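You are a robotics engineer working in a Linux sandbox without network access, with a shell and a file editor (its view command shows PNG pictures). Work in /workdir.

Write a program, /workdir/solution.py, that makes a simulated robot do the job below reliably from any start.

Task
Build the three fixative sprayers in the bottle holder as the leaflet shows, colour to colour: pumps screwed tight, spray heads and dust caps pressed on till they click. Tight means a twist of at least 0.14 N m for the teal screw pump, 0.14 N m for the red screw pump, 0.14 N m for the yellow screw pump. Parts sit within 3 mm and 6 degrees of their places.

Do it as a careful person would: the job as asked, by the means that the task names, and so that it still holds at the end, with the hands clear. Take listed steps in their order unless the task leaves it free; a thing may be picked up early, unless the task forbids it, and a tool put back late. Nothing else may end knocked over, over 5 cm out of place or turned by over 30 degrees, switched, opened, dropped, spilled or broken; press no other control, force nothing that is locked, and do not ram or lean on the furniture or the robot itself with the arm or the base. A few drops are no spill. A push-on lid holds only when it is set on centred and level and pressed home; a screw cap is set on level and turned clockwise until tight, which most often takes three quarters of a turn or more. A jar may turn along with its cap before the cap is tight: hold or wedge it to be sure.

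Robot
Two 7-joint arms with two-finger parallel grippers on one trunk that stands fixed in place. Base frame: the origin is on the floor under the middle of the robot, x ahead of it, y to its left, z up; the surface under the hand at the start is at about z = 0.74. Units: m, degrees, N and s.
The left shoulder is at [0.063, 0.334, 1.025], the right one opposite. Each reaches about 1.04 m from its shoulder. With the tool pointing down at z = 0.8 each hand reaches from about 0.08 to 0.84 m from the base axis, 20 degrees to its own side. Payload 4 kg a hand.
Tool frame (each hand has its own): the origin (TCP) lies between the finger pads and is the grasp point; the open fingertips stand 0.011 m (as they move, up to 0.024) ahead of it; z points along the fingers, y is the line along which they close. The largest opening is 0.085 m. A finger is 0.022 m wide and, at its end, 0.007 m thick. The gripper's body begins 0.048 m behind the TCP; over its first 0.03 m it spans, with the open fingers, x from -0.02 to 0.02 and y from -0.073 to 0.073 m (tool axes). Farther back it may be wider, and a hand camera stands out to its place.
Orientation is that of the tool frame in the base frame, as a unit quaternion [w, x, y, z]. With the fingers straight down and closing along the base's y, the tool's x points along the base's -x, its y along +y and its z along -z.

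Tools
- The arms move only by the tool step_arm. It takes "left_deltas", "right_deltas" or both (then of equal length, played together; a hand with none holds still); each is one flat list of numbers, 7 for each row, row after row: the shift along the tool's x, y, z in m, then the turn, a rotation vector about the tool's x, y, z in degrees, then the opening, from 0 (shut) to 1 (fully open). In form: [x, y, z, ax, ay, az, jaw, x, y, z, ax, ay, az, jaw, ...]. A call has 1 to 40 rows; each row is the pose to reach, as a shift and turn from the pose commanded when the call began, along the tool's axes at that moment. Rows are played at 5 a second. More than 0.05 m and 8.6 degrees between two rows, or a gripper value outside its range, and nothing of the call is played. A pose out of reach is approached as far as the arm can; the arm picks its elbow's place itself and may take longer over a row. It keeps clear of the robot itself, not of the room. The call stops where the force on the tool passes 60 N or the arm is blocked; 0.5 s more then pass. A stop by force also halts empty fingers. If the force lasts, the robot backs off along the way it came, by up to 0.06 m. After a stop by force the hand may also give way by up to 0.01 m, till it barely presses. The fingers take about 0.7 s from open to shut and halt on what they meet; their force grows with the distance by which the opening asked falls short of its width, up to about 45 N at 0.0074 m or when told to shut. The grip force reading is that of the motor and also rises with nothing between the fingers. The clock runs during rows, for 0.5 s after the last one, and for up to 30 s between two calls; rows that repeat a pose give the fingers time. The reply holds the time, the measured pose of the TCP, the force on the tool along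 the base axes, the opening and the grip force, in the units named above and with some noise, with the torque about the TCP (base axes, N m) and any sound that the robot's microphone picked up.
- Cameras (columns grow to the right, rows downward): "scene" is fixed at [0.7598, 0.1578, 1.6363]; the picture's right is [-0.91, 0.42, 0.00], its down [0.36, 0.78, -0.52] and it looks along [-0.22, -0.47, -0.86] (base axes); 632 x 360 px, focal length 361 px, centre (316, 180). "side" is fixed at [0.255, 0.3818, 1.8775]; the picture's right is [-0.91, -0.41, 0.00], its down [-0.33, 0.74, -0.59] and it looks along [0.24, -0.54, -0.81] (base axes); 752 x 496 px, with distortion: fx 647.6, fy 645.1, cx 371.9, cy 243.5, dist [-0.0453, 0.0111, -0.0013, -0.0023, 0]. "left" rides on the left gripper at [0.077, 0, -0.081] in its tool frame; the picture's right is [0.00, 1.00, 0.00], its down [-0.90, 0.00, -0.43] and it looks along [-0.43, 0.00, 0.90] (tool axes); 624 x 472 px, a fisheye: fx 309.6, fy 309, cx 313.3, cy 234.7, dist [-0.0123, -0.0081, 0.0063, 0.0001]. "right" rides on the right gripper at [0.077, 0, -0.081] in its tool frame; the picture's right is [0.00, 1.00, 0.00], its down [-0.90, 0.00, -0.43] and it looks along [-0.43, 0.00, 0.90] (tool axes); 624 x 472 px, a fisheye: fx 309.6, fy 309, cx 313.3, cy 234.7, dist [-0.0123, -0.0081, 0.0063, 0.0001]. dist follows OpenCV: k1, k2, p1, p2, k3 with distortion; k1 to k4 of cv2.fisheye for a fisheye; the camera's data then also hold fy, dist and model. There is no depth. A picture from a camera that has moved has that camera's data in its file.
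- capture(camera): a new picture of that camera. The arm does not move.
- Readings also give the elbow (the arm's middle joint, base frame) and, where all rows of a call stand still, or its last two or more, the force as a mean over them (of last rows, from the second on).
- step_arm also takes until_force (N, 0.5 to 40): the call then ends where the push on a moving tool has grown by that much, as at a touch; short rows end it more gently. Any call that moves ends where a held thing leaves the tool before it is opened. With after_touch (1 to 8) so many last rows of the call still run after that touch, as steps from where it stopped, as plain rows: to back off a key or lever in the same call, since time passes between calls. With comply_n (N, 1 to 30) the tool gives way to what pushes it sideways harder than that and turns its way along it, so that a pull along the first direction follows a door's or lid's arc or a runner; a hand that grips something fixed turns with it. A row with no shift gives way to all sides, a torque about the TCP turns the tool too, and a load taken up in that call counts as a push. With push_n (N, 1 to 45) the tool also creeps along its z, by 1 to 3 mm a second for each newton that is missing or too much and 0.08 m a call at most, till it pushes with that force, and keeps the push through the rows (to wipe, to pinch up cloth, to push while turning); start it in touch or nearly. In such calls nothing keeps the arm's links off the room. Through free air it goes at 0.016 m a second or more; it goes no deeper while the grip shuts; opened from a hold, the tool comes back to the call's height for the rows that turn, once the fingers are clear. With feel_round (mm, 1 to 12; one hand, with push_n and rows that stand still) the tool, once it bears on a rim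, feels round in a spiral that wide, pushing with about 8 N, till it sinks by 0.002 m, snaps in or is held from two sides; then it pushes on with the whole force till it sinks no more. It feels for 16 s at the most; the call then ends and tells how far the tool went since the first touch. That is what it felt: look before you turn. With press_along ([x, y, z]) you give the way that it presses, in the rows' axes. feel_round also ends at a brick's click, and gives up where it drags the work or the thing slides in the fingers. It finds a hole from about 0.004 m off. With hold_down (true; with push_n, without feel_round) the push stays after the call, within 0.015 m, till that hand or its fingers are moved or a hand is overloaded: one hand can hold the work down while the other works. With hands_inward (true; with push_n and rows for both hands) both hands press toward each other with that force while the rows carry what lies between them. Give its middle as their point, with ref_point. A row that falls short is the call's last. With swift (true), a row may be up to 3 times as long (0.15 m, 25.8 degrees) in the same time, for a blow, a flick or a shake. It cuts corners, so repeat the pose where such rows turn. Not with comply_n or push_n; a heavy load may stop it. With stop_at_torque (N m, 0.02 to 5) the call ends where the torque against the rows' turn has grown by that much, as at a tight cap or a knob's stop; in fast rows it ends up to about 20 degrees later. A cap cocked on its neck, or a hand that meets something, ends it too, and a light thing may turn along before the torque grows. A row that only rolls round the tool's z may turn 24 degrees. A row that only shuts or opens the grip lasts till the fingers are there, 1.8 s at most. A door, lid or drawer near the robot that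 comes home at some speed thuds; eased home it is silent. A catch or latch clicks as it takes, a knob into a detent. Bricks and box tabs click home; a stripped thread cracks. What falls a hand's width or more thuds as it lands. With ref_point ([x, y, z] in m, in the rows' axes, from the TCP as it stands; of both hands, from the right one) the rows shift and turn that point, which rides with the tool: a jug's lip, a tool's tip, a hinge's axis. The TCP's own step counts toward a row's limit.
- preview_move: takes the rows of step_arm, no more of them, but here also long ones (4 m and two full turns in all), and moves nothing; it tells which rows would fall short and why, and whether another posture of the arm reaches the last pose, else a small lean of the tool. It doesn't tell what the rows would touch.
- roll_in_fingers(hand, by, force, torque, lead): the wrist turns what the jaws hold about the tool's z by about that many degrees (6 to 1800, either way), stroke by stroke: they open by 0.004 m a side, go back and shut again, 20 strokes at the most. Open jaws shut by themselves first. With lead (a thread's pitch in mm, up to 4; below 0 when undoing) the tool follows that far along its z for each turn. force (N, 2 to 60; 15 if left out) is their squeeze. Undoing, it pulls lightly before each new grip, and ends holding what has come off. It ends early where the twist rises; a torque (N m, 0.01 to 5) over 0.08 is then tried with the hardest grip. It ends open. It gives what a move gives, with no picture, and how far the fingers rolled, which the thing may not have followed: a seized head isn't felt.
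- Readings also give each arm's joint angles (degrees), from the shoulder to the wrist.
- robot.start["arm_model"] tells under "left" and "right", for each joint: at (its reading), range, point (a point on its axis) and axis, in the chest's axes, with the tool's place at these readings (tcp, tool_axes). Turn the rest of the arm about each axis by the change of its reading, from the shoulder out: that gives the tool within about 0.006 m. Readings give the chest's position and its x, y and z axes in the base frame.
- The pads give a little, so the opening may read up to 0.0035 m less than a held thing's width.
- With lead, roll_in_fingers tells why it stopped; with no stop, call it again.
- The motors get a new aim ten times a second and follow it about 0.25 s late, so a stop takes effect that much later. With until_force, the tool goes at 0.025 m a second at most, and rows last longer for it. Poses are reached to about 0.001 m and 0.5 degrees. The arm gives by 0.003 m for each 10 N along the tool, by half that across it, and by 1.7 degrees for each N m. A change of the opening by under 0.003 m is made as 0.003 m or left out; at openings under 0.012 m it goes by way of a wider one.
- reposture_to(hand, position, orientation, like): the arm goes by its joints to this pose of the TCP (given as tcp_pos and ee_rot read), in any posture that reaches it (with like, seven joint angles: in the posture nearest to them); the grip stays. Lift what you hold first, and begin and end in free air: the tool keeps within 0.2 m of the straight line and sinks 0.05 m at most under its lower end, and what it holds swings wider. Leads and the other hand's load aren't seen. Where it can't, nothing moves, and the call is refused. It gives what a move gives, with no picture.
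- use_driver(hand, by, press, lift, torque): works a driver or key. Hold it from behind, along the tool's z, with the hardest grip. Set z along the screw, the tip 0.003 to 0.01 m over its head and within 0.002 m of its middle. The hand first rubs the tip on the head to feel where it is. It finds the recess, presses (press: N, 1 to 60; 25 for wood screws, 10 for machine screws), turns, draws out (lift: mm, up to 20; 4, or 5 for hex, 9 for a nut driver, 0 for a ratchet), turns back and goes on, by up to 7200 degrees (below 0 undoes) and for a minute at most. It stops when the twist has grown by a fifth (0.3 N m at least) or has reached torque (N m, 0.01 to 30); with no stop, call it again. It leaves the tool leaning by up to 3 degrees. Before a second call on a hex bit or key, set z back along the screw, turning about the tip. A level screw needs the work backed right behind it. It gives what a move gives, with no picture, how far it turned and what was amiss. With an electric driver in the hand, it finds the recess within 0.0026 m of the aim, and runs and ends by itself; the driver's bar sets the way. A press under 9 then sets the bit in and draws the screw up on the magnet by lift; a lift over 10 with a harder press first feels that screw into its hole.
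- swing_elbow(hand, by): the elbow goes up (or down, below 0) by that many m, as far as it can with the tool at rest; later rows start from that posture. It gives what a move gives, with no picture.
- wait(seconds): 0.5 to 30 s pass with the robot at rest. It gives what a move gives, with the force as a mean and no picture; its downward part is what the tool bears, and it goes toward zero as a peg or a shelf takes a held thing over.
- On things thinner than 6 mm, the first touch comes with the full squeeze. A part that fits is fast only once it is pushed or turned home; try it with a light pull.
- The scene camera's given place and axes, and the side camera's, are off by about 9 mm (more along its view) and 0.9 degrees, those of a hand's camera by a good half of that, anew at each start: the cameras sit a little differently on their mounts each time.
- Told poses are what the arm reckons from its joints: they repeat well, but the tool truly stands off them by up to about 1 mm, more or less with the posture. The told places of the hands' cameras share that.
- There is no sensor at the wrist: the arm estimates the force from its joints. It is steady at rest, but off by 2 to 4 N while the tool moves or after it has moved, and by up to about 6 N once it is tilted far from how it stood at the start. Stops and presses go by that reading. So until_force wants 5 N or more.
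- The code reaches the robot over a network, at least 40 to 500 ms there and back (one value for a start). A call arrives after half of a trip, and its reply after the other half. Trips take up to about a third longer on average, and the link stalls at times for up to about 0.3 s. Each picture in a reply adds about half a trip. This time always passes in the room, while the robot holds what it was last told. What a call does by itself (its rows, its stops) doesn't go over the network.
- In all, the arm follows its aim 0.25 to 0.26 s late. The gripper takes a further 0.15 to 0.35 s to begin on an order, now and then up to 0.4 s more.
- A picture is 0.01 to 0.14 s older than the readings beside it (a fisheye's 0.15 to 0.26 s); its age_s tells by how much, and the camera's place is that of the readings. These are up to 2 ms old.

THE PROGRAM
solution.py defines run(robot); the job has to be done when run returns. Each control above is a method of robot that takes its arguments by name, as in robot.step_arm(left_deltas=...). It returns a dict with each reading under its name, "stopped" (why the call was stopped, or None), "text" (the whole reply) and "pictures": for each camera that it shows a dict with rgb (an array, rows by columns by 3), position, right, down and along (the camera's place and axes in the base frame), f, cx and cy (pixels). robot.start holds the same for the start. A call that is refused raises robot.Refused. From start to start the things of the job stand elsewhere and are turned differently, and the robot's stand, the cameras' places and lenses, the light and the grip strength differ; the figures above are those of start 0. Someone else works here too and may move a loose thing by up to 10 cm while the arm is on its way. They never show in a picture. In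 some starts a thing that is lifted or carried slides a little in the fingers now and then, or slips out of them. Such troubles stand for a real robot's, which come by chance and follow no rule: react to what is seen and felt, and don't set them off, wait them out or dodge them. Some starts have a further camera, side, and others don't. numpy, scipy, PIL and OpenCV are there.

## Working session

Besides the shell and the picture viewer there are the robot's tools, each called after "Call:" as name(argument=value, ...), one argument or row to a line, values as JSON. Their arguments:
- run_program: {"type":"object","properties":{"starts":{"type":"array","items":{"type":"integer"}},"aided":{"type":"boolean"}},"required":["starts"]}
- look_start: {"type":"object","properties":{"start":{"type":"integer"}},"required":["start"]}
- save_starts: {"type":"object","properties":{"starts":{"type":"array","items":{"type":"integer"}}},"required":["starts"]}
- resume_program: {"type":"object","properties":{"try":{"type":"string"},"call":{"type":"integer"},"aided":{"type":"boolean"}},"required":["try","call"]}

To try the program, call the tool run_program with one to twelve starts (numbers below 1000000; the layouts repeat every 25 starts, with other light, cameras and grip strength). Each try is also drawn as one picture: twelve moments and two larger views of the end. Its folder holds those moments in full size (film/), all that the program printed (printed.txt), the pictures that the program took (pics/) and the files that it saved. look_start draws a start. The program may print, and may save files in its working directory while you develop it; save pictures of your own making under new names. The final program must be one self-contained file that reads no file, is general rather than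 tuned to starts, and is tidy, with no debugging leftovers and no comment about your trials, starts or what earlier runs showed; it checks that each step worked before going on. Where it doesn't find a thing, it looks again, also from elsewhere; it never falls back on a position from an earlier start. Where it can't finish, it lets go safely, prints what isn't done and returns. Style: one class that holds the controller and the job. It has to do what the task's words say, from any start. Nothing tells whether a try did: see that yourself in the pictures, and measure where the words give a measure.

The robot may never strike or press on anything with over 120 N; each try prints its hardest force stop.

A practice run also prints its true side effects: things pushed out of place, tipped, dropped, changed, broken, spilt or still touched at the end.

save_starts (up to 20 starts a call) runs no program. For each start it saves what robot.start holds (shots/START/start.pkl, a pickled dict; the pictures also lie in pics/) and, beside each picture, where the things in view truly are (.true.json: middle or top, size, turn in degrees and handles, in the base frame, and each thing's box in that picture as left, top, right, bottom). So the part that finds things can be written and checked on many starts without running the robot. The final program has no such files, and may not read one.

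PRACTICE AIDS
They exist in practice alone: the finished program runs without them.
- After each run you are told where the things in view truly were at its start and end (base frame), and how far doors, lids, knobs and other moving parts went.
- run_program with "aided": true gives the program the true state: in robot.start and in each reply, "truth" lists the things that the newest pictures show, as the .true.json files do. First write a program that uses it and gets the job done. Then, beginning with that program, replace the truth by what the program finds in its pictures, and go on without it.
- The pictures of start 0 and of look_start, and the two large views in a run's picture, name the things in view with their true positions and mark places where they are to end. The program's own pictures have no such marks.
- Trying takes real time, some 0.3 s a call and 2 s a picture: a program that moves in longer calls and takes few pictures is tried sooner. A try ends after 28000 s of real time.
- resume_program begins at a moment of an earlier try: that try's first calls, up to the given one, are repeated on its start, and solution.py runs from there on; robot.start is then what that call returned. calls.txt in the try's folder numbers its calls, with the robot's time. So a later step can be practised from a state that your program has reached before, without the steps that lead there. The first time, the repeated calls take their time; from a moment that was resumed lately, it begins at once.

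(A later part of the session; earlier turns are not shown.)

```bash
cd /workdir && python3 sm.py 025 2>&1 | head -120; wc -l src/*.py
```

```text
025_start6 b0@27:+ | b1@42:+ | b2@57: FORCED#65 thud#66 | b2@67: repo exT searchT+ | p0@101: FORCED#109 thud#110 | p0@111: exT searchT-.... 0.26+ | p1@217:-.... 0.18 0.31+ | p2@328: gap0.003-.... 0.24+ | h0@414:- snap aboveT+ | h1@465: FORCED#473 thud#474 | h1@475: exT searchT snap+ | h2@516:- snap aboveT+ | c0@567: snap+ | c1@591: FORCED#599 thud#600 | c1@601: exT searchT snap+ | c2@641: snap+
025_start7 b0@27: FORCED#35 | b0@37: exT searchT+ | b1@68:+ | b2@83:+ | p0@98: reloc | p0@109: exT FORCED#124 thud#125 | p0@126: exT searchT-.... 0.46+ | p1@229: LOWER! ins! | p1@258: exT-..... 0.28 0.30+ | p2@392:-... SCREW!+ | p2@452:+ SCREW!+ | p2@461:+ SCREW!+ | p2@470:+ SCREW!+ | p2@479:+ SCREW!+ | p2@488:+ SCREW!+ | p2@497:+ SCREW!+ | p2@506:+ SCREW!+ | p2@515:+ SCREW!+ | p2@524:+ SCREW!+ | h0@533:- snap aboveT+ | h1@584: snap+ | c0@614: snap+ | c1@643: snap+
025_start8 b0@27:+ | b1@42:+ | b2@57: FORCED#65 thud#66 | b2@67: exT searchT reloc | b2@95: exT+ | p0@118: reloc | p0@130: exT-.... 0.28+ | p1@215: reloc gap0.004 | p1@226: exT FORCED#242 thud#243 | p1@244: exT searchT-.... 0.12 0.26+ | p2@367: exT reloc | p2@385: exT-.... 0.32+ | h0@474: snap+ | h1@507: FORCED#516 thud#517 | h1@518: exT searchT reloc gap0.004 | h1@549: exT- aboveT- | h1@617:- snap aboveT+ | h2@638: snap+ | c0@665: snap+ | c1@690: FORCED#698 thud#699 | c1@700: exT searchT HOLD? ins! | c1@730: exT snap+ | c2@764: snap+
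025_start9 b0@27:+ | b1@42: FORCED#50 thud#51 | b1@52: exT searchT+ | b2@87:+ | p0@102: gap0.003-.... 0.26+ | p1@184: exT reloc | p1@200: exT FORCED#216 | p1@218: exT searchT-...... 0.44+ | p2@336: reloc | p2@347: exT-...... 0.39+ | h0@467: snap+ | h1@494: FORCED#502 | h1@504: exT searchT gap0.002 snap+ | h2@544: snap+ | c0@571: exT snap+ | c1@602: snap+ | c2@627: FORCED#636 thud#637 | c2@638: exT searchT reloc | c2@663: exT GONE take! | c2@671: exT searchT HOLD? ins! | c2@698: exT HOLD? ins! | c2@718: exT snap+
025_start10 b0@27: FORCED#35 | b0@37: exT searchT+ | b1@68:+ | b2@83:+ | p0@98: FORCED#107 thud#108 | p0@109: exT searchT-.... 0.17 0.42+ | p1@234:-.... 0.32+ | p2@319:-.... 0.29+ | h0@407:- snap aboveT+ | h1@455: FORCED#463 thud#464 | h1@465: exT searchT reloc | h1@491: exF exT searchT- snap aboveT+ | h2@561: snap+ | c0@587: FORCED#595 thud#596 | c0@597: exT searchT snap+ | c1@636: snap+ | c2@662: snap+
025_start11 b0@27:+ | b1@42: FORCED#50 | b1@52:- searchF | b1@104:- searchF | b1@157:- searchF | b1@210:- searchF | b2@263:+ | b1@278:- searchF | b1@331:- searchF | b1@384:- searchF | b1@437:- searchF | b1@490:- searchF | p0@543: reloc | p0@554: exT-.... 0.31+ | p2@651: FORCED#659 thud#660 | p2@661: exT searchT-.... 0.47+ | h0@758: FORCED#766 thud#767 | h0@768: exT searchT thud#807- | h0@813: exT searchT- snap aboveT+ | h2@874: snap+ | c0@903: snap+ | c2@929: FORCED#937 thud#938 | c2@939: exT searchT reloc | c2@963: exT snap+
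025_start14 b0@27:+ | b1@42:+ | b2@57: FORCED#65 thud#67 | b2@67: searchF | b2@114: searchF | b2@162: searchF | b2@210: searchF | b2@258: searchF | b2@306: searchF | b2@354: searchF | b2@402: searchF | b2@450: searchF | p0@498: reloc SLIP#506 | p0@506: exT searchT-.... 0.27+ | p1@610: reloc gap0.004 | p1@621: exT FORCED#637 thud#638 | p1@639: exT searchT-.... 0.24+ | h0@743: snap+ | h1@772: FORCED#780 thud#781 | h1@782: exT searchT reloc gap0.003 take! | h1@799: reloc gap0.003 | h1@810: exT snap+ | c0@843: snap+ | c1@871: snap+
025_start15 b0@27:+ | b1@42:+ | b2@57: SLIP#64 take! | b2@64: repo exT searchT SLIP#90 FORCED#90 | b2@92: exT searchT reloc | b2@120: exT SLIP#135 take! | b2@135: exT searchT+ | p0@168: FORCED#176 thud#177 | p0@178: repo exT searchT-.... 0.31+ | p1@282:-.... 0.28+ | p2@360:-.... 0.22+ | h0@449:- snap aboveT+ | h1@497: FORCED#506 thud#507 | h1@508: exT searchT snap+ | h2@550: exT- snap aboveT+ | c0@605: snap+ | c1@634: FORCED#642 thud#643 | c1@644: exT searchT snap+ | c2@686:+ snap aboveT+
  113 src/a_head.py
   51 src/b_init.py
  360 src/c_vision.py
  135 src/d_find.py
  201 src/e_move.py
  145 src/f_plan.py
  429 src/g_job.py
    4 src/z_run.py
 1438 total
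```

```bash
cd /workdir && cat src/a_head.py src/b_init.py src/g_job.py
```

```text
"""Builds the three fixative sprayers in the bottle holder, colour to colour.

The right arm does the work. Its camera is calibrated on the holder, and every thing is found by
fitting a model of its outline to that camera's pictures. Lengths are in m, angles in degrees.
"""
from copy import copy
from itertools import permutations, product
from types import SimpleNamespace

import cv2
import numpy as np
from scipy import ndimage
from scipy.spatial.transform import Rotation

UP = np.array([0.0, 0.0, 1.0])
DOWN = np.diag([-1.0, 1.0, -1.0])
FULL_OPENING = 0.085
CAMERA_IN_TOOL, CAMERA_AIM = np.array([0.077, 0.0, -0.081]), np.array([-0.43, 0.0, 0.903])
NOMINAL_TABLE = 0.74

# Channels of the evidence that is drawn from a picture. OWN stands for a part's own colour,
# PALE for white plastic that may look brighter or darker than what lies behind it.
COLOURS = ('teal', 'red', 'yellow')
WHITE, DARK, WOOD, OWN, PALE = 3, 4, 5, -1, -2

# Parts are stacks of cylinders (from, to, radius, surface), measured along the axis from the
# middle of the coloured piece. The axis points up in the finished sprayer.
PROFILES = {
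    'bottle': ((-0.0555, -0.0255, 0.0197, WHITE), (-0.0255, 0.0255, 0.0197, OWN), (0.0255, 0.0295, 0.0197, WHITE),
               (0.0295, 0.0335, 0.018, WHITE), (0.0335, 0.0375, 0.0148, WHITE), (0.0375, 0.0565, 0.0098, WHITE)),
    'pump': ((-0.0868, -0.024, 0.0019, WHITE), (-0.024, -0.0078, 0.004, WHITE), (-0.0078, 0.0078, 0.0145, OWN),
             (0.0078, 0.015, 0.0094, OWN), (0.015, 0.0247, 0.002, WHITE)),
    'head': ((-0.0078, 0.0078, 0.0072, OWN),),
    'cap': ((-0.0142, 0.0142, 0.0121, OWN),),
}
ORDER, SMALL = tuple(PROFILES), ('head', 'cap')
PARTS = tuple(product(ORDER, range(3)))
BORES = {'bottle': 0.0073, 'head': 0.003, 'cap': 0.011}
LEAST_MATCH = {'bottle': 0.35, 'pump': 0.4, 'head': 0.5, 'cap': 0.5}

# Per part: its height over the holder's top when it is home, how much higher it is at the first
# touch, and how high over its home it waits before it is lowered.
SEAT = {'bottle': 0.0335, 'pump': 0.084, 'head': 0.11, 'cap': 0.108}
TOUCH = {'bottle': 0.0, 'pump': 0.006, 'head': 0.006, 'cap': 0.001}
HOVER = {'bottle': 0.05, 'pump': 0.115, 'head': 0.04, 'cap': 0.05}

# Per part: where it may be taken, as (point on its axis, width there, depth behind the fingertips).
# It goes into the sprayer only by the first of these, and only with one of the listed angles between
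# the hand and its axis; the others serve to get it out of a tight corner.
HOLDS = {
    'bottle': ((0.018, 0.0394, 0.012), (0.053, 0.0196, 0.006), (-0.03, 0.0394, 0.008)),
    'pump': ((0.0, 0.029, 0.0065), (0.0, 0.029, 0.0035), (-0.027, 0.008, 0.005), (-0.042, 0.004, 0.005),
             (-0.06, 0.004, 0.005), (-0.08, 0.004, 0.005), (0.0255, 0.004, 0.004)),
    'head': ((0.0, 0.0144, 0.005), (0.0055, 0.0144, 0.0035), (-0.0055, 0.0144, 0.0035)),
    'cap': ((0.003, 0.0242, 0.005), (0.0115, 0.0242, 0.0035), (-0.0115, 0.0242, 0.0035)),
}
END_TO_END = {'head': ((0.0, 0.0156, 0.004),), 'cap': ((0.0, 0.0284, 0.004),)}
LEANING_TILTS = (45, 55, 65, 70)
FITTING_TILTS = {'bottle': (0, 15, 30, 45, 55), 'pump': LEANING_TILTS, 'head': (0, 8, 15), 'cap': (0, 8, 15)}
TILTS = (0, 15, 30, 45, 55, 65, 80, 90, 100, 115, 125, 135, 150, 165, 180)

# How far a held part may be off: shifts along and turns about the tool's axes.
SLIDES = {'bottle': (0.003, 0.001, 0.005, 0.5, 8, 0.5), 'pump': (0.002, 0.001, 0.0003, 0.3, 0.1, 0.3),
          'head': (0.002, 0.0015, 0.0001, 0.1, 0.1, 0.1), 'cap': (0.002, 0.0015, 0.0001, 0.1, 0.1, 0.1)}

# Pumps are turned by the step above their collar, with the fingertips standing on the collar.
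COLLAR_TOP, STEP_WIDTH, STROKE = 0.0078, 0.019, 288
TIGHT, MOST_TWIST = 0.14, 0.42

# Places (x, y) and turns (yaw, tilt) from which the whole table is seen.
SURVEY = ((0.58, -0.6, 90, 0), (0.58, -0.35, 90, 0), (0.58, -0.1, 90, 0), (0.6, -0.05, 180, -15), (0.6, -0.33, 180, 0),
          (0.6, -0.6, 180, -15), (0.58, -0.55, 270, 0), (0.58, -0.28, 270, 0), (0.56, -0.02, 270, 0))

# The holder's origin is the middle of its top face, the stand's that of its rail,
# the leaflet's the middle of its lower edge.
HOLDER_HEIGHT, SOCKET_DEPTH, SOCKET_PITCH, SOCKET_RADIUS = 0.03, 0.022, 0.085, 0.0225
LABEL_OFFSET, LABEL_HALF = -0.032, (0.006, 0.03)
STAND_HEIGHT, RAIL_HALF = 0.092, (0.085, 0.022)
LEAFLET_HALF_WIDTH, LEAFLET_LEAN = 0.21, 30


def unit(vector):
    vector = np.asarray(vector, float)
    return vector / (np.linalg.norm(vector, axis=-1, keepdims=True) + 1e-12)


def about(axis, degrees):
    """Rotation matrices about a coordinate axis (0, 1, 2), for one angle or an array of them."""
    angle = np.radians(np.asarray(degrees, float))
    matrix = np.zeros(angle.shape + (3, 3))
    i, j = (axis + 1) % 3, (axis + 2) % 3
    matrix[..., axis, axis] = 1
    matrix[..., i, i] = matrix[..., j, j] = np.cos(angle)
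    matrix[..., j, i] = np.sin(angle)
    matrix[..., i, j] = -np.sin(angle)
    return matrix


def angle_between(a, b):
    return np.degrees(np.arccos(np.clip(np.sum(unit(a) * unit(b), axis=-1), -1, 1)))


def frame_along(axis):
    """A right-handed frame (columns) with the given third axis; the first is level if it can be."""
    first = unit(np.cross(UP if abs(axis[2]) < 0.9 else [0.0, 1.0, 0.0], axis))
    return np.column_stack([first, np.cross(axis, first), axis])


def ramp(value, low, high):
    return np.clip((value - low) / (high - low), 0, 1)


class SprayerBuilder:
    """Controller and job: looks, plans, moves, and checks each step."""

    def __init__(self, robot):
        self.robot = robot
        self.state = robot.start
        self.mount = np.zeros(6)
        self.table = NOMINAL_TABLE
        self.table_tint = None
        self.cell = 0.003
        self.grid = np.dstack(np.mgrid[0.24:1.05:self.cell, -0.93:0.24:self.cell])
        self.holder = self.stand = self.leaflet = None
        self.parts = {}
        self.clutter = []
        self.region = None
        self.sprayers = {}
        self.done = set()
        self.held = None
        self.lost_at = {}
        self.refuted = []
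        self.misses = []
        self.strain = None
        self.clicked = False
        self.opening = FULL_OPENING
        model = robot.start['arm_model']['right']
        points = np.array(model['point'])
        self.shoulder = np.array(robot.start['chest position']) + [*points[0, :2], points[1, 2]]
        self.links = np.linalg.norm(np.diff([*points[[1, 3, 5]], model['tcp']], axis=0), axis=1)
        self.joint_ranges = np.array(model['range'])

    @staticmethod
    def finger_reach(width):
        """How far the fingertips stand ahead of the TCP at an opening."""
        return np.sqrt(0.0571 ** 2 - (0.0376 - (FULL_OPENING - width) / 2) ** 2) - 0.032

    def hand_spheres(self, width):
        """Spheres that fill the hand and wrist at an opening: centres in the tool frame, and radii."""
        tip, pad = self.finger_reach(width), width / 2
        corner, knuckle = np.array([pad + 0.024, tip - 0.053]), np.array([0.056 + 0.12 * width, tip - 0.094])
        finger = [(0.011, pad + y, tip - z, 0.0) for y, z in ((0, 0), (0.007, 0), (0.0135, 0.007), (0, 0.01))]
        finger += [(0.0, pad + 0.0035, tip - 0.0035, 0.0035)]
        finger += [(0.005, pad + 0.007, tip - z, 0.007) for z in (0.01, 0.02, 0.03, 0.04)]
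        finger += [(0.011, pad + 0.009, tip - 0.048, 0.009), (0.011, pad / 2 + 0.008, tip - 0.068, 0.009)]
        finger += [(0.005, *(corner + share * (knuckle - corner)), 0.011) for share in (0, 0.33, 0.67, 1)]
        spheres = [(sx * x, sy * y, z, r) for x, y, z, r in finger for sx in (1, -1) for sy in (1, -1)]
        spheres += [(0, y, z, 0.02) for y, z in ((-0.008, -0.068), (0.008, -0.068), (-0.024, -0.085), (0.024, -0.085))]
        spheres += [(*(0.028 * out[:2]), -0.112, 0.012) for out in about(2, np.arange(0, 360, 45))[:, :, 0]]
        spheres += [(0, 0, -z, 0.041) for z in np.arange(0.14, 0.29, 0.025)] + [(0, 0, -0.31, 0.06)]
        spheres += [(-0.04, 0, -0.104, 0.029), (0.083, 0, -0.1, 0.022), (0.055, 0, -0.118, 0.01)]
        spheres += [(0.06, y, -0.155, 0.025) for y in (-0.025, 0, 0.025)]
        spheres = np.unique(np.array(spheres).round(5) + 0.0, axis=0)
        return spheres[:, :3], spheres[:, 3]

    # ------------------------------------------------------------------ looking round

    def look_from(self, place, turn):
        """A list with the picture from a pose; empty if the hand cannot go there."""
        pose = self.within_reach(place, turn, 0.0)
        roomy = self.clearance(*pose, FULL_OPENING, self.solids(), self.held) > 0.03
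        self.opening = self.opening if self.held else FULL_OPENING
        return [self.look()] if roomy and self.joints(*pose)[1] > 5 and self.travel(*pose) else []

    def look_at(self, target, distance, yaw, tilt):
        turn = about(2, yaw) @ about(1, -tilt) @ DOWN
        return self.look_from(target - turn @ (CAMERA_IN_TOOL + distance * CAMERA_AIM), turn)

    def survey(self, shift=(0.0, 0.0, 0.0)):
        return [view for x, y, yaw, tilt in SURVEY
                for view in self.look_from(np.array([x, y, self.table + 0.28]) + shift,
                                           about(2, yaw) @ about(1, -tilt) @ DOWN)]

    def explore(self):
        """Finds the holder, calibrates the camera on it, and then finds everything else."""
        views = self.survey()
        self.holder = self.find_holder(views)
        if self.holder is None:
            views += self.survey((-0.05, 0.1, 0.0))
            self.holder = self.find_holder(views)
        if self.holder is None:
            raise RuntimeError('the bottle holder was not found')
        for yaw, tilt in ((270, 20), (180, -25), (90, 20), (90, -35)):
            views += self.look_at(self.holder.centre, 0.3, yaw, tilt)
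        self.calibrate(views)
        self.stand, self.leaflet = self.find_stand(views), self.find_leaflet(views)
        self.find_clutter(views)
        self.find_parts(views, PARTS)
        self.lost_at = {key: self.holder.centre for key in PARTS if key not in self.parts}
        places = np.array([thing.centre[:2] for thing in (self.holder, *self.parts.values())])
        self.region = places.min(axis=0) - 0.01, places.max(axis=0) + 0.01

    def close_view(self, part, heading):
        """A list with a near picture of a part, looking about along a heading; empty if none can be had."""
        solids = self.solids(without=[part])
        for distance, tilt, aside in product((0.18, 0.25), (28, 15, 0, -20), (0, 25, -25)):
            aim = about(2, heading + aside) @ about(1, -tilt) @ DOWN @ CAMERA_AIM
            if self.distance(part.centre - np.linspace(0.02, distance, 20)[:, None] * aim, solids).min() > 0.006:
                views = self.look_at(part.centre, distance, heading + aside, tilt)
                if views:
                    return views
        return []

    def examine(self, key):
        """Checks a loose part from close by, and which way round it is. False if it is not there."""
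        part = self.parts[key]
        standing = abs(part.axes[2, 2]) > 0.99
        heading = 90 if standing else np.degrees(np.arctan2(part.axes[1, 2], part.axes[0, 2]))
        views = [view for turn in (0, 90, 180) for view in self.close_view(part, heading + turn)]
        seen = views and self.guess_part(*key, part.centre, views, part.kind != 'bottle' or not standing)
        if not seen or seen.match < 0.8 * LEAST_MATCH[part.kind]:
            self.refuted.append(self.parts.pop(key))
            return False
        if part.kind in SMALL and self.hollowness(seen, 1, views) > self.hollowness(seen, -1, views):
            seen.axes = frame_along(-seen.axes[:, 2])
        self.parts[key] = seen
        del self.lost_at[key]
        return True

    def spot(self, key, views):
        """Looks in pictures for all parts that are missing or have moved. True if a certain one is found."""
        for other, part in self.parts.items():
            near = self.views_of(part.centre, views, 4)
            if near and np.linalg.norm(near[0].origin - part.centre) < 0.36 and self.match(part, near) < 0.35:
                self.lost_at[other] = part.centre
        for _ in range(3):
            doubtful = {other: part for other, part in self.parts.items() if other in self.lost_at}
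            self.find_parts(views, [other for other in PARTS if not self.on_sprayer(*other)
                                    and (other in doubtful or other not in self.parts)], toppled=True)
            self.parts = {**doubtful, **self.parts}
            if key not in self.parts or self.examine(key):
                break
        return key in self.parts

    def search(self, key):
        """Looks for a part that is not where it was: round that place first, then over the whole table."""
        near, views = np.array([*self.lost_at[key][:2], self.table + 0.02]), []
        for yaw, tilt in ((90, 5), (180, -20), (270, 5), (135, 25), (225, 25)):
            views += self.look_at(near, 0.3, yaw, tilt)
        if views and self.spot(key, views):
            return True
        if np.linalg.norm((near - self.seat(*key).centre)[:2]) < 0.04:
            self.inspect(*key)
        for shift in ((0.0, 0.0, 0.0), (-0.16, -0.12, -0.03)):
            if not self.on_sprayer(*key):
                views += self.survey(shift)
                if views and self.spot(key, views):
                    return True
                self.lost_at.update({other: part.centre for other, part in self.parts.items() if other[1] == key[1]})
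        return False

    def locate(self, key):
        """Makes sure of a loose part's place. False if it is not found."""
        return (key in self.parts and (key not in self.lost_at or self.examine(key))) or self.search(key)

    def lose(self, key, place):
        """Forgets where a part is, and notes where to look for it."""
        self.parts.pop(key, None)
        self.lost_at[key] = place

    # ------------------------------------------------------------------ taking and putting down

    def confirm(self, part, view):
        """A loose part's pose from a fresh picture, or None if it is no longer there."""
        seen = copy(part)
        sway = (0.01, 0.01, 0.01) if abs(part.axes[2, 2]) > 0.99 else (2, 2, 6)
        self.fit(seen, [view], (0.004, 0.004, 0.0003, *sway), reaches=(12, 6, 3, 2))
        return seen if seen.match > 0.8 * LEAST_MATCH[part.kind] else None

    def take(self, key, grasp):
        """Goes to a part, checks its place, grips it and lifts it. True if it is in the hand."""
        part = self.parts[key]
        self.opening = grasp.opening
        if not self.travel(grasp.place - self.standoff(part) * grasp.turn[:, 2], grasp.turn):
            self.misses.append((key, grasp.turn))
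            return False
        seen = self.confirm(part, self.look())
        if seen is None:
            self.refuted.append(part)
            self.lose(key, part.centre)
            return False
        self.parts[key], change = seen, seen.axes @ part.axes.T
< truncated lines 293-294 >
...> max(0.003, 0.5 * grasp.gap):
            return False
        if self.ease_to(place, turn):
            self.grip(grasp.width - (0.0055 if grasp.width > 0.03 else 0.008))
            if abs(self.width() - grasp.width) < 0.0025:
                self.held = self.in_tool(seen, *self.pose())
                self.held.centre[1], self.held.width = 0.0, self.width()
                axis = self.held.axes[:, 2]
                self.held.axes = frame_along(unit(axis * ([1, 0, 1] if abs(axis[1]) < 0.7 else [0, 1, 0])))
                self.lose(key, seen.centre)
                self.move(self.pose()[0] + 0.006 * UP, stride=0.003)
                self.back_away()
                return self.still_held()
            self.grip(grasp.opening)
        self.move(place - self.standoff(part) * turn[:, 2], turn)
        self.misses.append((key, turn))
        self.lose(key, seen.centre)
        return False

    def still_held(self):
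        """Whether the part is still between the fingers; if not, it is noted as lost below the hand."""
        if self.held and ('left the tool' in self.state['text'] or abs(self.width() - self.held.width) > 0.003):
            self.lose((self.held.kind, self.held.colour), self.pose()[0])
            self.held = None
        return self.held is not None

    def measure_hold(self, view):
        """Checks how the held part sits in the fingers, and hides it in the picture. False if that is unsure."""
        place, turn = self.pose()
        seen, close = self.carried(self.held, place, turn), copy(view)
        close.free = view.lit
        seen.profile = [(*piece[:3], PALE if piece[3] == WHITE else OWN) for piece in seen.profile]
        self.fit(seen, [close], SLIDES[seen.kind], turn, reaches=(14, 8, 4, 2))
        centres, radii = self.part_spheres(seen)
        self.cover(view, centres, 1.3 * radii + 0.001)
        seen = self.in_tool(seen, place, turn)
        shift = np.linalg.norm(seen.centre - self.held.centre)
        if seen.match < 0.75 * LEAST_MATCH[seen.kind] or (seen.kind in SMALL and shift > 0.003):
            return False
        self.held.centre, self.held.axes = seen.centre, seen.axes
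        return True

    def pose_for(self, target, turn):
        """The pose nearest to a turn of the hand that has the held part at a target."""
        axis, wanted = turn @ self.held.axes[:, 2], target.axes[:, 2]
        turn = Rotation.from_rotvec(unit(np.cross(axis, wanted)) * angle_between(axis, wanted),
                                    degrees=True).as_matrix() @ turn
        return target.centre - turn @ self.held.centre, turn

    def release(self, opening):
        """Opens the fingers and draws them back along their own line."""
        standoff, self.held = self.standoff(self.held), None
        self.grip(opening)
        place, turn = self.pose()
        self.move(place - standoff * turn[:, 2], stride=0.012)

    def put_down(self):
        """Lays the held part on the open table."""
        key = self.held.kind, self.held.colour
        for targets in self.rests(self.held):
            placing = self.best_placing(self.held, self.held.width, targets)
            if placing and self.travel(placing.place + 0.05 * UP, placing.turn):
                self.move(placing.place - 0.003 * UP, placing.turn, stride=0.005, until_force=6)
                if self.still_held():
                    self.parts[key], self.lost_at[key] = placing.target, placing.target.centre
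                    self.release(placing.opening)
            if not self.still_held():
                return
        self.let_go()

    def let_go(self):
        """Lowers the held part onto whatever is below it, and only then opens the fingers."""
        key, (place, turn) = (self.held.kind, self.held.colour), self.pose()
        self.move(np.array([*place[:2], self.table + 0.02]), turn, stride=0.005, until_force=6)
        self.lose(key, self.pose()[0])
        self.release(self.held.width + 0.012)

    def make_room(self, part):
        """Carries the nearest loose neighbour of a part that cannot be gripped to the open table."""
        gaps = {key: self.distance(self.part_spheres(other)[0], self.part_solids(part)).min()
                for key, other in self.parts.items() if other is not part}
        for key in sorted(gaps, key=gaps.get):
            grasp = gaps[key] < 0.08 and self.plan(self.parts[key], to_sprayer=False)
            if grasp:
                if self.take(key, grasp):
                    self.put_down()
                return
        self.lose((part.kind, part.colour), part.centre)

    # ------------------------------------------------------------------ building

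    def see_sprayer(self, views, kind, colour):
        """Fits a sprayer, built up to a part of the given kind, to pictures."""
        spread = (0.0015, 0.0015, 0.0002, 0.01, 0.01, 0.01)
        return self.fit(self.sprayer(kind, colour), views, spread, reaches=(8, 4, 2))

    def see_top(self, views, kind, colour):
        """Fits a part that sits on its sprayer, home or a little higher, to pictures."""
        tops = [self.seat(kind, colour, raised) for raised in (0.0, 0.003, 0.006)]
        for top in tops:
            top.profile = [piece for piece in top.profile if piece[1] > 0]
            self.fit(top, views, (0.0007, 0.0007, 0.002, 0.01, 0.01, 0.01), reaches=(5, 3, 2))
        return max(tops, key=lambda top: top.match)

    def on_sprayer(self, kind, colour):
        return colour in self.sprayers and ORDER.index(self.sprayers[colour].kind) >= ORDER.index(kind)

    def inspect(self, kind, colour):
        """Looks at a sprayer from the side and notes whether a part is on it. True if that part is home."""
        views, top, home = [], None, self.seat(kind, colour).centre
        for yaw in (300, 60, 270, 90):
            if top is None or (top.match < 0.5 and len(views) < 2):
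                views += self.look_at(np.array([*home[:2], self.table + 0.13]), 0.2, yaw, 32)
                if views:
                    self.sprayers[colour] = self.see_sprayer(views, 'bottle', colour)
                    top = self.see_top(views, kind, colour)
        if top is None:
            return False
        if top.match > 0.35:
            self.sprayers[colour] = self.sprayer(kind, colour, max(0.0, top.centre[2] - home[2]))
            return top.centre[2] < home[2] + 0.002
        self.lost_at[kind, colour] = home
        if kind == 'bottle':
            del self.sprayers[colour]
        else:
            self.sprayers[colour] = self.sprayer(ORDER[ORDER.index(kind) - 1], colour)
        return False

    def lower_in(self, place, turn, above):
        """Lowers a bottle or a pump onto its seat. Where it meets a rim, it tries again a little aside."""
        ahead, across = unit(np.cross(turn[:, 1], UP)), unit(turn[:, 1] * [1, 1, 0])

        def lower(start, end):
            self.move(start, turn)
            self.move(end - 0.008 * UP, turn, stride=0.005, until_force=6)
            return self.pose()[0][2] - place[2] if self.still_held() else 0.0

        short = lower(above, place)
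        for aside in (0.007 * ahead, -0.007 * ahead):
            if short > 0.03:
                self.move(np.array([*self.pose()[0][:2], above[2]]), turn)
                short = lower(above + aside, place)
        for aside in 0.002 * np.array([ahead, -ahead, across, -across, 1.8 * ahead, -1.8 * ahead]):
            if 0.0035 < short < 0.03:
                short = lower(place + aside + (short + 0.004) * UP, place + aside)
        return self.still_held() and short < 0.0035

    def press_on(self, place, turn, above):
        """Presses a head or a cap on, as hard as the fingers can hold it. False if it is stopped too high."""
        self.move(above, turn)
        self.clicked = False
        if not self.ease_to(place + 0.003 * UP, turn, 6):
            return False
        self.bear_down(28, until_click=True, lowest=place[2] - TOUCH[self.held.kind] - 0.003)
        self.ease_off()
        return self.still_held()

    def insert(self):
        """Brings the held part into its sprayer and lets go of it there. True if it got there."""
        kind, colour = self.held.kind, self.held.colour
        placing = self.best_placing(self.held, self.held.width, [self.seat(kind, colour)])
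        if placing is None or not self.travel(placing.place + HOVER[kind] * UP, placing.turn):
            return False
        view = self.look()
        if not self.measure_hold(view):
            return False
        if kind != 'bottle':
            below = self.see_sprayer([view], self.sprayers[colour].kind, colour)
            if below.match > 0.4:
                self.sprayers[colour] = below
        place, turn = self.pose_for(self.seat(kind, colour, TOUCH[kind]), placing.turn)
        above = place + (HOVER[kind] - 0.018) * UP
        if not (self.lower_in if kind in ('bottle', 'pump') else self.press_on)(place, turn, above):
            self.move(above + 0.015 * UP, turn, stride=0.01)
            return False
        self.sprayers[colour] = self.sprayer(kind, colour, TOUCH[kind])
        self.release(placing.opening)
        return True

    def stroke(self, force, wedge=0.0):
        """Turns the gripped pump by one stroke, pressed down and wedged aside. Gives the twist that it took."""
        twists, aside = [], wedge * self.holder.axes[:, 0]
        self.bear_down(force)
        if wedge:
            place, turn = self.pose()
            self.step([self.rows_to(place + aside, turn)] * 2)
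            self.strain.ahead += aside
        pieces, per_row = (6, 8) if force > 20 else (2, 24)
        for _ in range(pieces):
            before = self.twist()
            if not self.roll(STROKE / pieces, per_row, push_n=force, stop_at_torque=MOST_TWIST):
                twists = [before + MOST_TWIST] if 'torque' in self.state['stopped'] else [-np.inf]
                break
            twists.append(self.twist())
        self.ease_off()
        return np.mean(twists[-4:])

    def screw(self, colour):
        """Runs a pump down its thread and tightens it. Pressing on it keeps the bottle from turning along."""
        home = self.seat('bottle', colour).centre
        home[2] = self.seat('pump', colour).centre[2] + COLLAR_TOP + self.finger_reach(STEP_WIDTH) + 0.001
        wound = about(2, STROKE / 2 - self.joints(home, about(2, 180) @ DOWN)[0][6] + 180) @ DOWN
        self.opening, rest, idle, tight = STEP_WIDTH + 0.016, TOUCH['pump'], [], False
        if not self.travel(home + 0.04 * UP, wound):
            return False
        strokes = [(12, 0.0)] * 6 + [(45, wedge) for wedge in (0.0, -0.003, 0.003, -0.004)]
        while strokes and not tight:
            force, wedge = strokes.pop(0)
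            self.ease_to(home + rest * UP, wound)
            self.grip(STEP_WIDTH - 0.008)
            if abs(self.width() - STEP_WIDTH) > 0.003:
                break
            idle.append(self.twist())
            top = self.pose()[0]
            twist = self.stroke(force, wedge)
            sunk = top[2] - self.pose()[0][2]
            rest = max(0.0, rest - sunk)
            self.grip(STEP_WIDTH + 0.016)
            idle.append(self.twist())
            tight = force > 20 and twist - np.mean(idle) > 1.4 * TIGHT and self.pose()[0][2] < home[2] + 0.002
            if len(strokes) <= 6 and sunk < 0.001:
                strokes = strokes[-4:]
            if not tight:
                self.move(home + (rest + 0.005) * UP)
                self.unwind(wound)
                idle.append(self.twist())
        self.grip(STEP_WIDTH + 0.016)
        self.move(home + 0.05 * UP)
        return tight

    def unwind(self, wound):
        """Rolls the open hand back, against the clock, to a turn."""
        change = wound.T @ self.pose()[1]
        angle = (np.degrees(np.arctan2(change[1, 0], change[0, 0])) + 20) % 360 - 20
        self.roll(-angle / 2)
        self.roll(-angle / 2)

    def press_from_above(self, kind, colour):
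        """Presses a head or a cap home with the shut fingertips. True if it clicked or was home already."""
        seat = self.seat(kind, colour)
        home = seat.centre + (seat.profile[-1][1] + self.finger_reach(0.0)) * UP
        turn, self.opening, self.clicked = about(2, 180) @ DOWN, 0.0, False
        if not self.travel(home + 0.04 * UP, turn):
            return False
        self.move(home + (TOUCH[kind] + 0.004) * UP, turn, stride=0.005, until_force=6)
        self.bear_down(53, until_click=True, lowest=home[2] - 0.004)
        self.ease_off()
        self.move(home + 0.04 * UP, turn)
        return self.clicked or self.strain.force > 50

    def fetch(self, key):
        """Finds a part and takes it to its sprayer, or else to a place where it is easier to grip."""
        if not self.locate(key):
            return
        grasp = self.plan(self.parts[key])
        if grasp is None:
            self.make_room(self.parts[key])
        elif self.take(key, grasp) and not (grasp.direct and self.insert()) and self.still_held():
            self.put_down()

    def fit_part(self, kind, colour):
        """One try at getting a part into its sprayer. True when it is home and fast."""
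        self.clicked = False
        if not self.on_sprayer(kind, colour):
            self.fetch((kind, colour))
        if not self.on_sprayer(kind, colour):
            return False
        if self.inspect(kind, colour) and (kind == 'bottle' or (kind != 'pump' and self.clicked)):
            return True
        if kind == 'bottle' or not self.on_sprayer(kind, colour):
            return False
        fast = self.screw(colour) if kind == 'pump' else self.press_from_above(kind, colour)
        return self.inspect(kind, colour) and fast

    def build(self):
        """Follows the leaflet: all bottles, then the pumps, the spray heads and the dust caps."""
        self.park_other_arm()
        self.explore()
        for step, kind in enumerate(ORDER):
            for tries in (5, 5):
                for colour in range(3):
                    ready = step == 0 or (ORDER[step - 1], colour) in self.done
                    if ready and (kind, colour) not in self.done and any(self.fit_part(kind, colour) for _ in range(tries)):
                        self.done.add((kind, colour))

    def finish(self):
        """Empties the hand and takes it clear of the work."""
        if self.still_held():
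            self.let_go()
        self.opening = FULL_OPENING
        self.travel(self.shoulder + [0.42, 0.0, 0.03], about(2, 180) @ DOWN)

    def run(self):
        for action in (self.build, self.finish):
            try:
                action()
            except (RuntimeError, self.robot.Refused) as error:
                print('Stopped:', error)
        missing = [f'{COLOURS[colour]} {kind}' for kind, colour in PARTS if (kind, colour) not in self.done]
        print('Not done: ' + ', '.join(missing) if missing else 'All three sprayers are built.')
```

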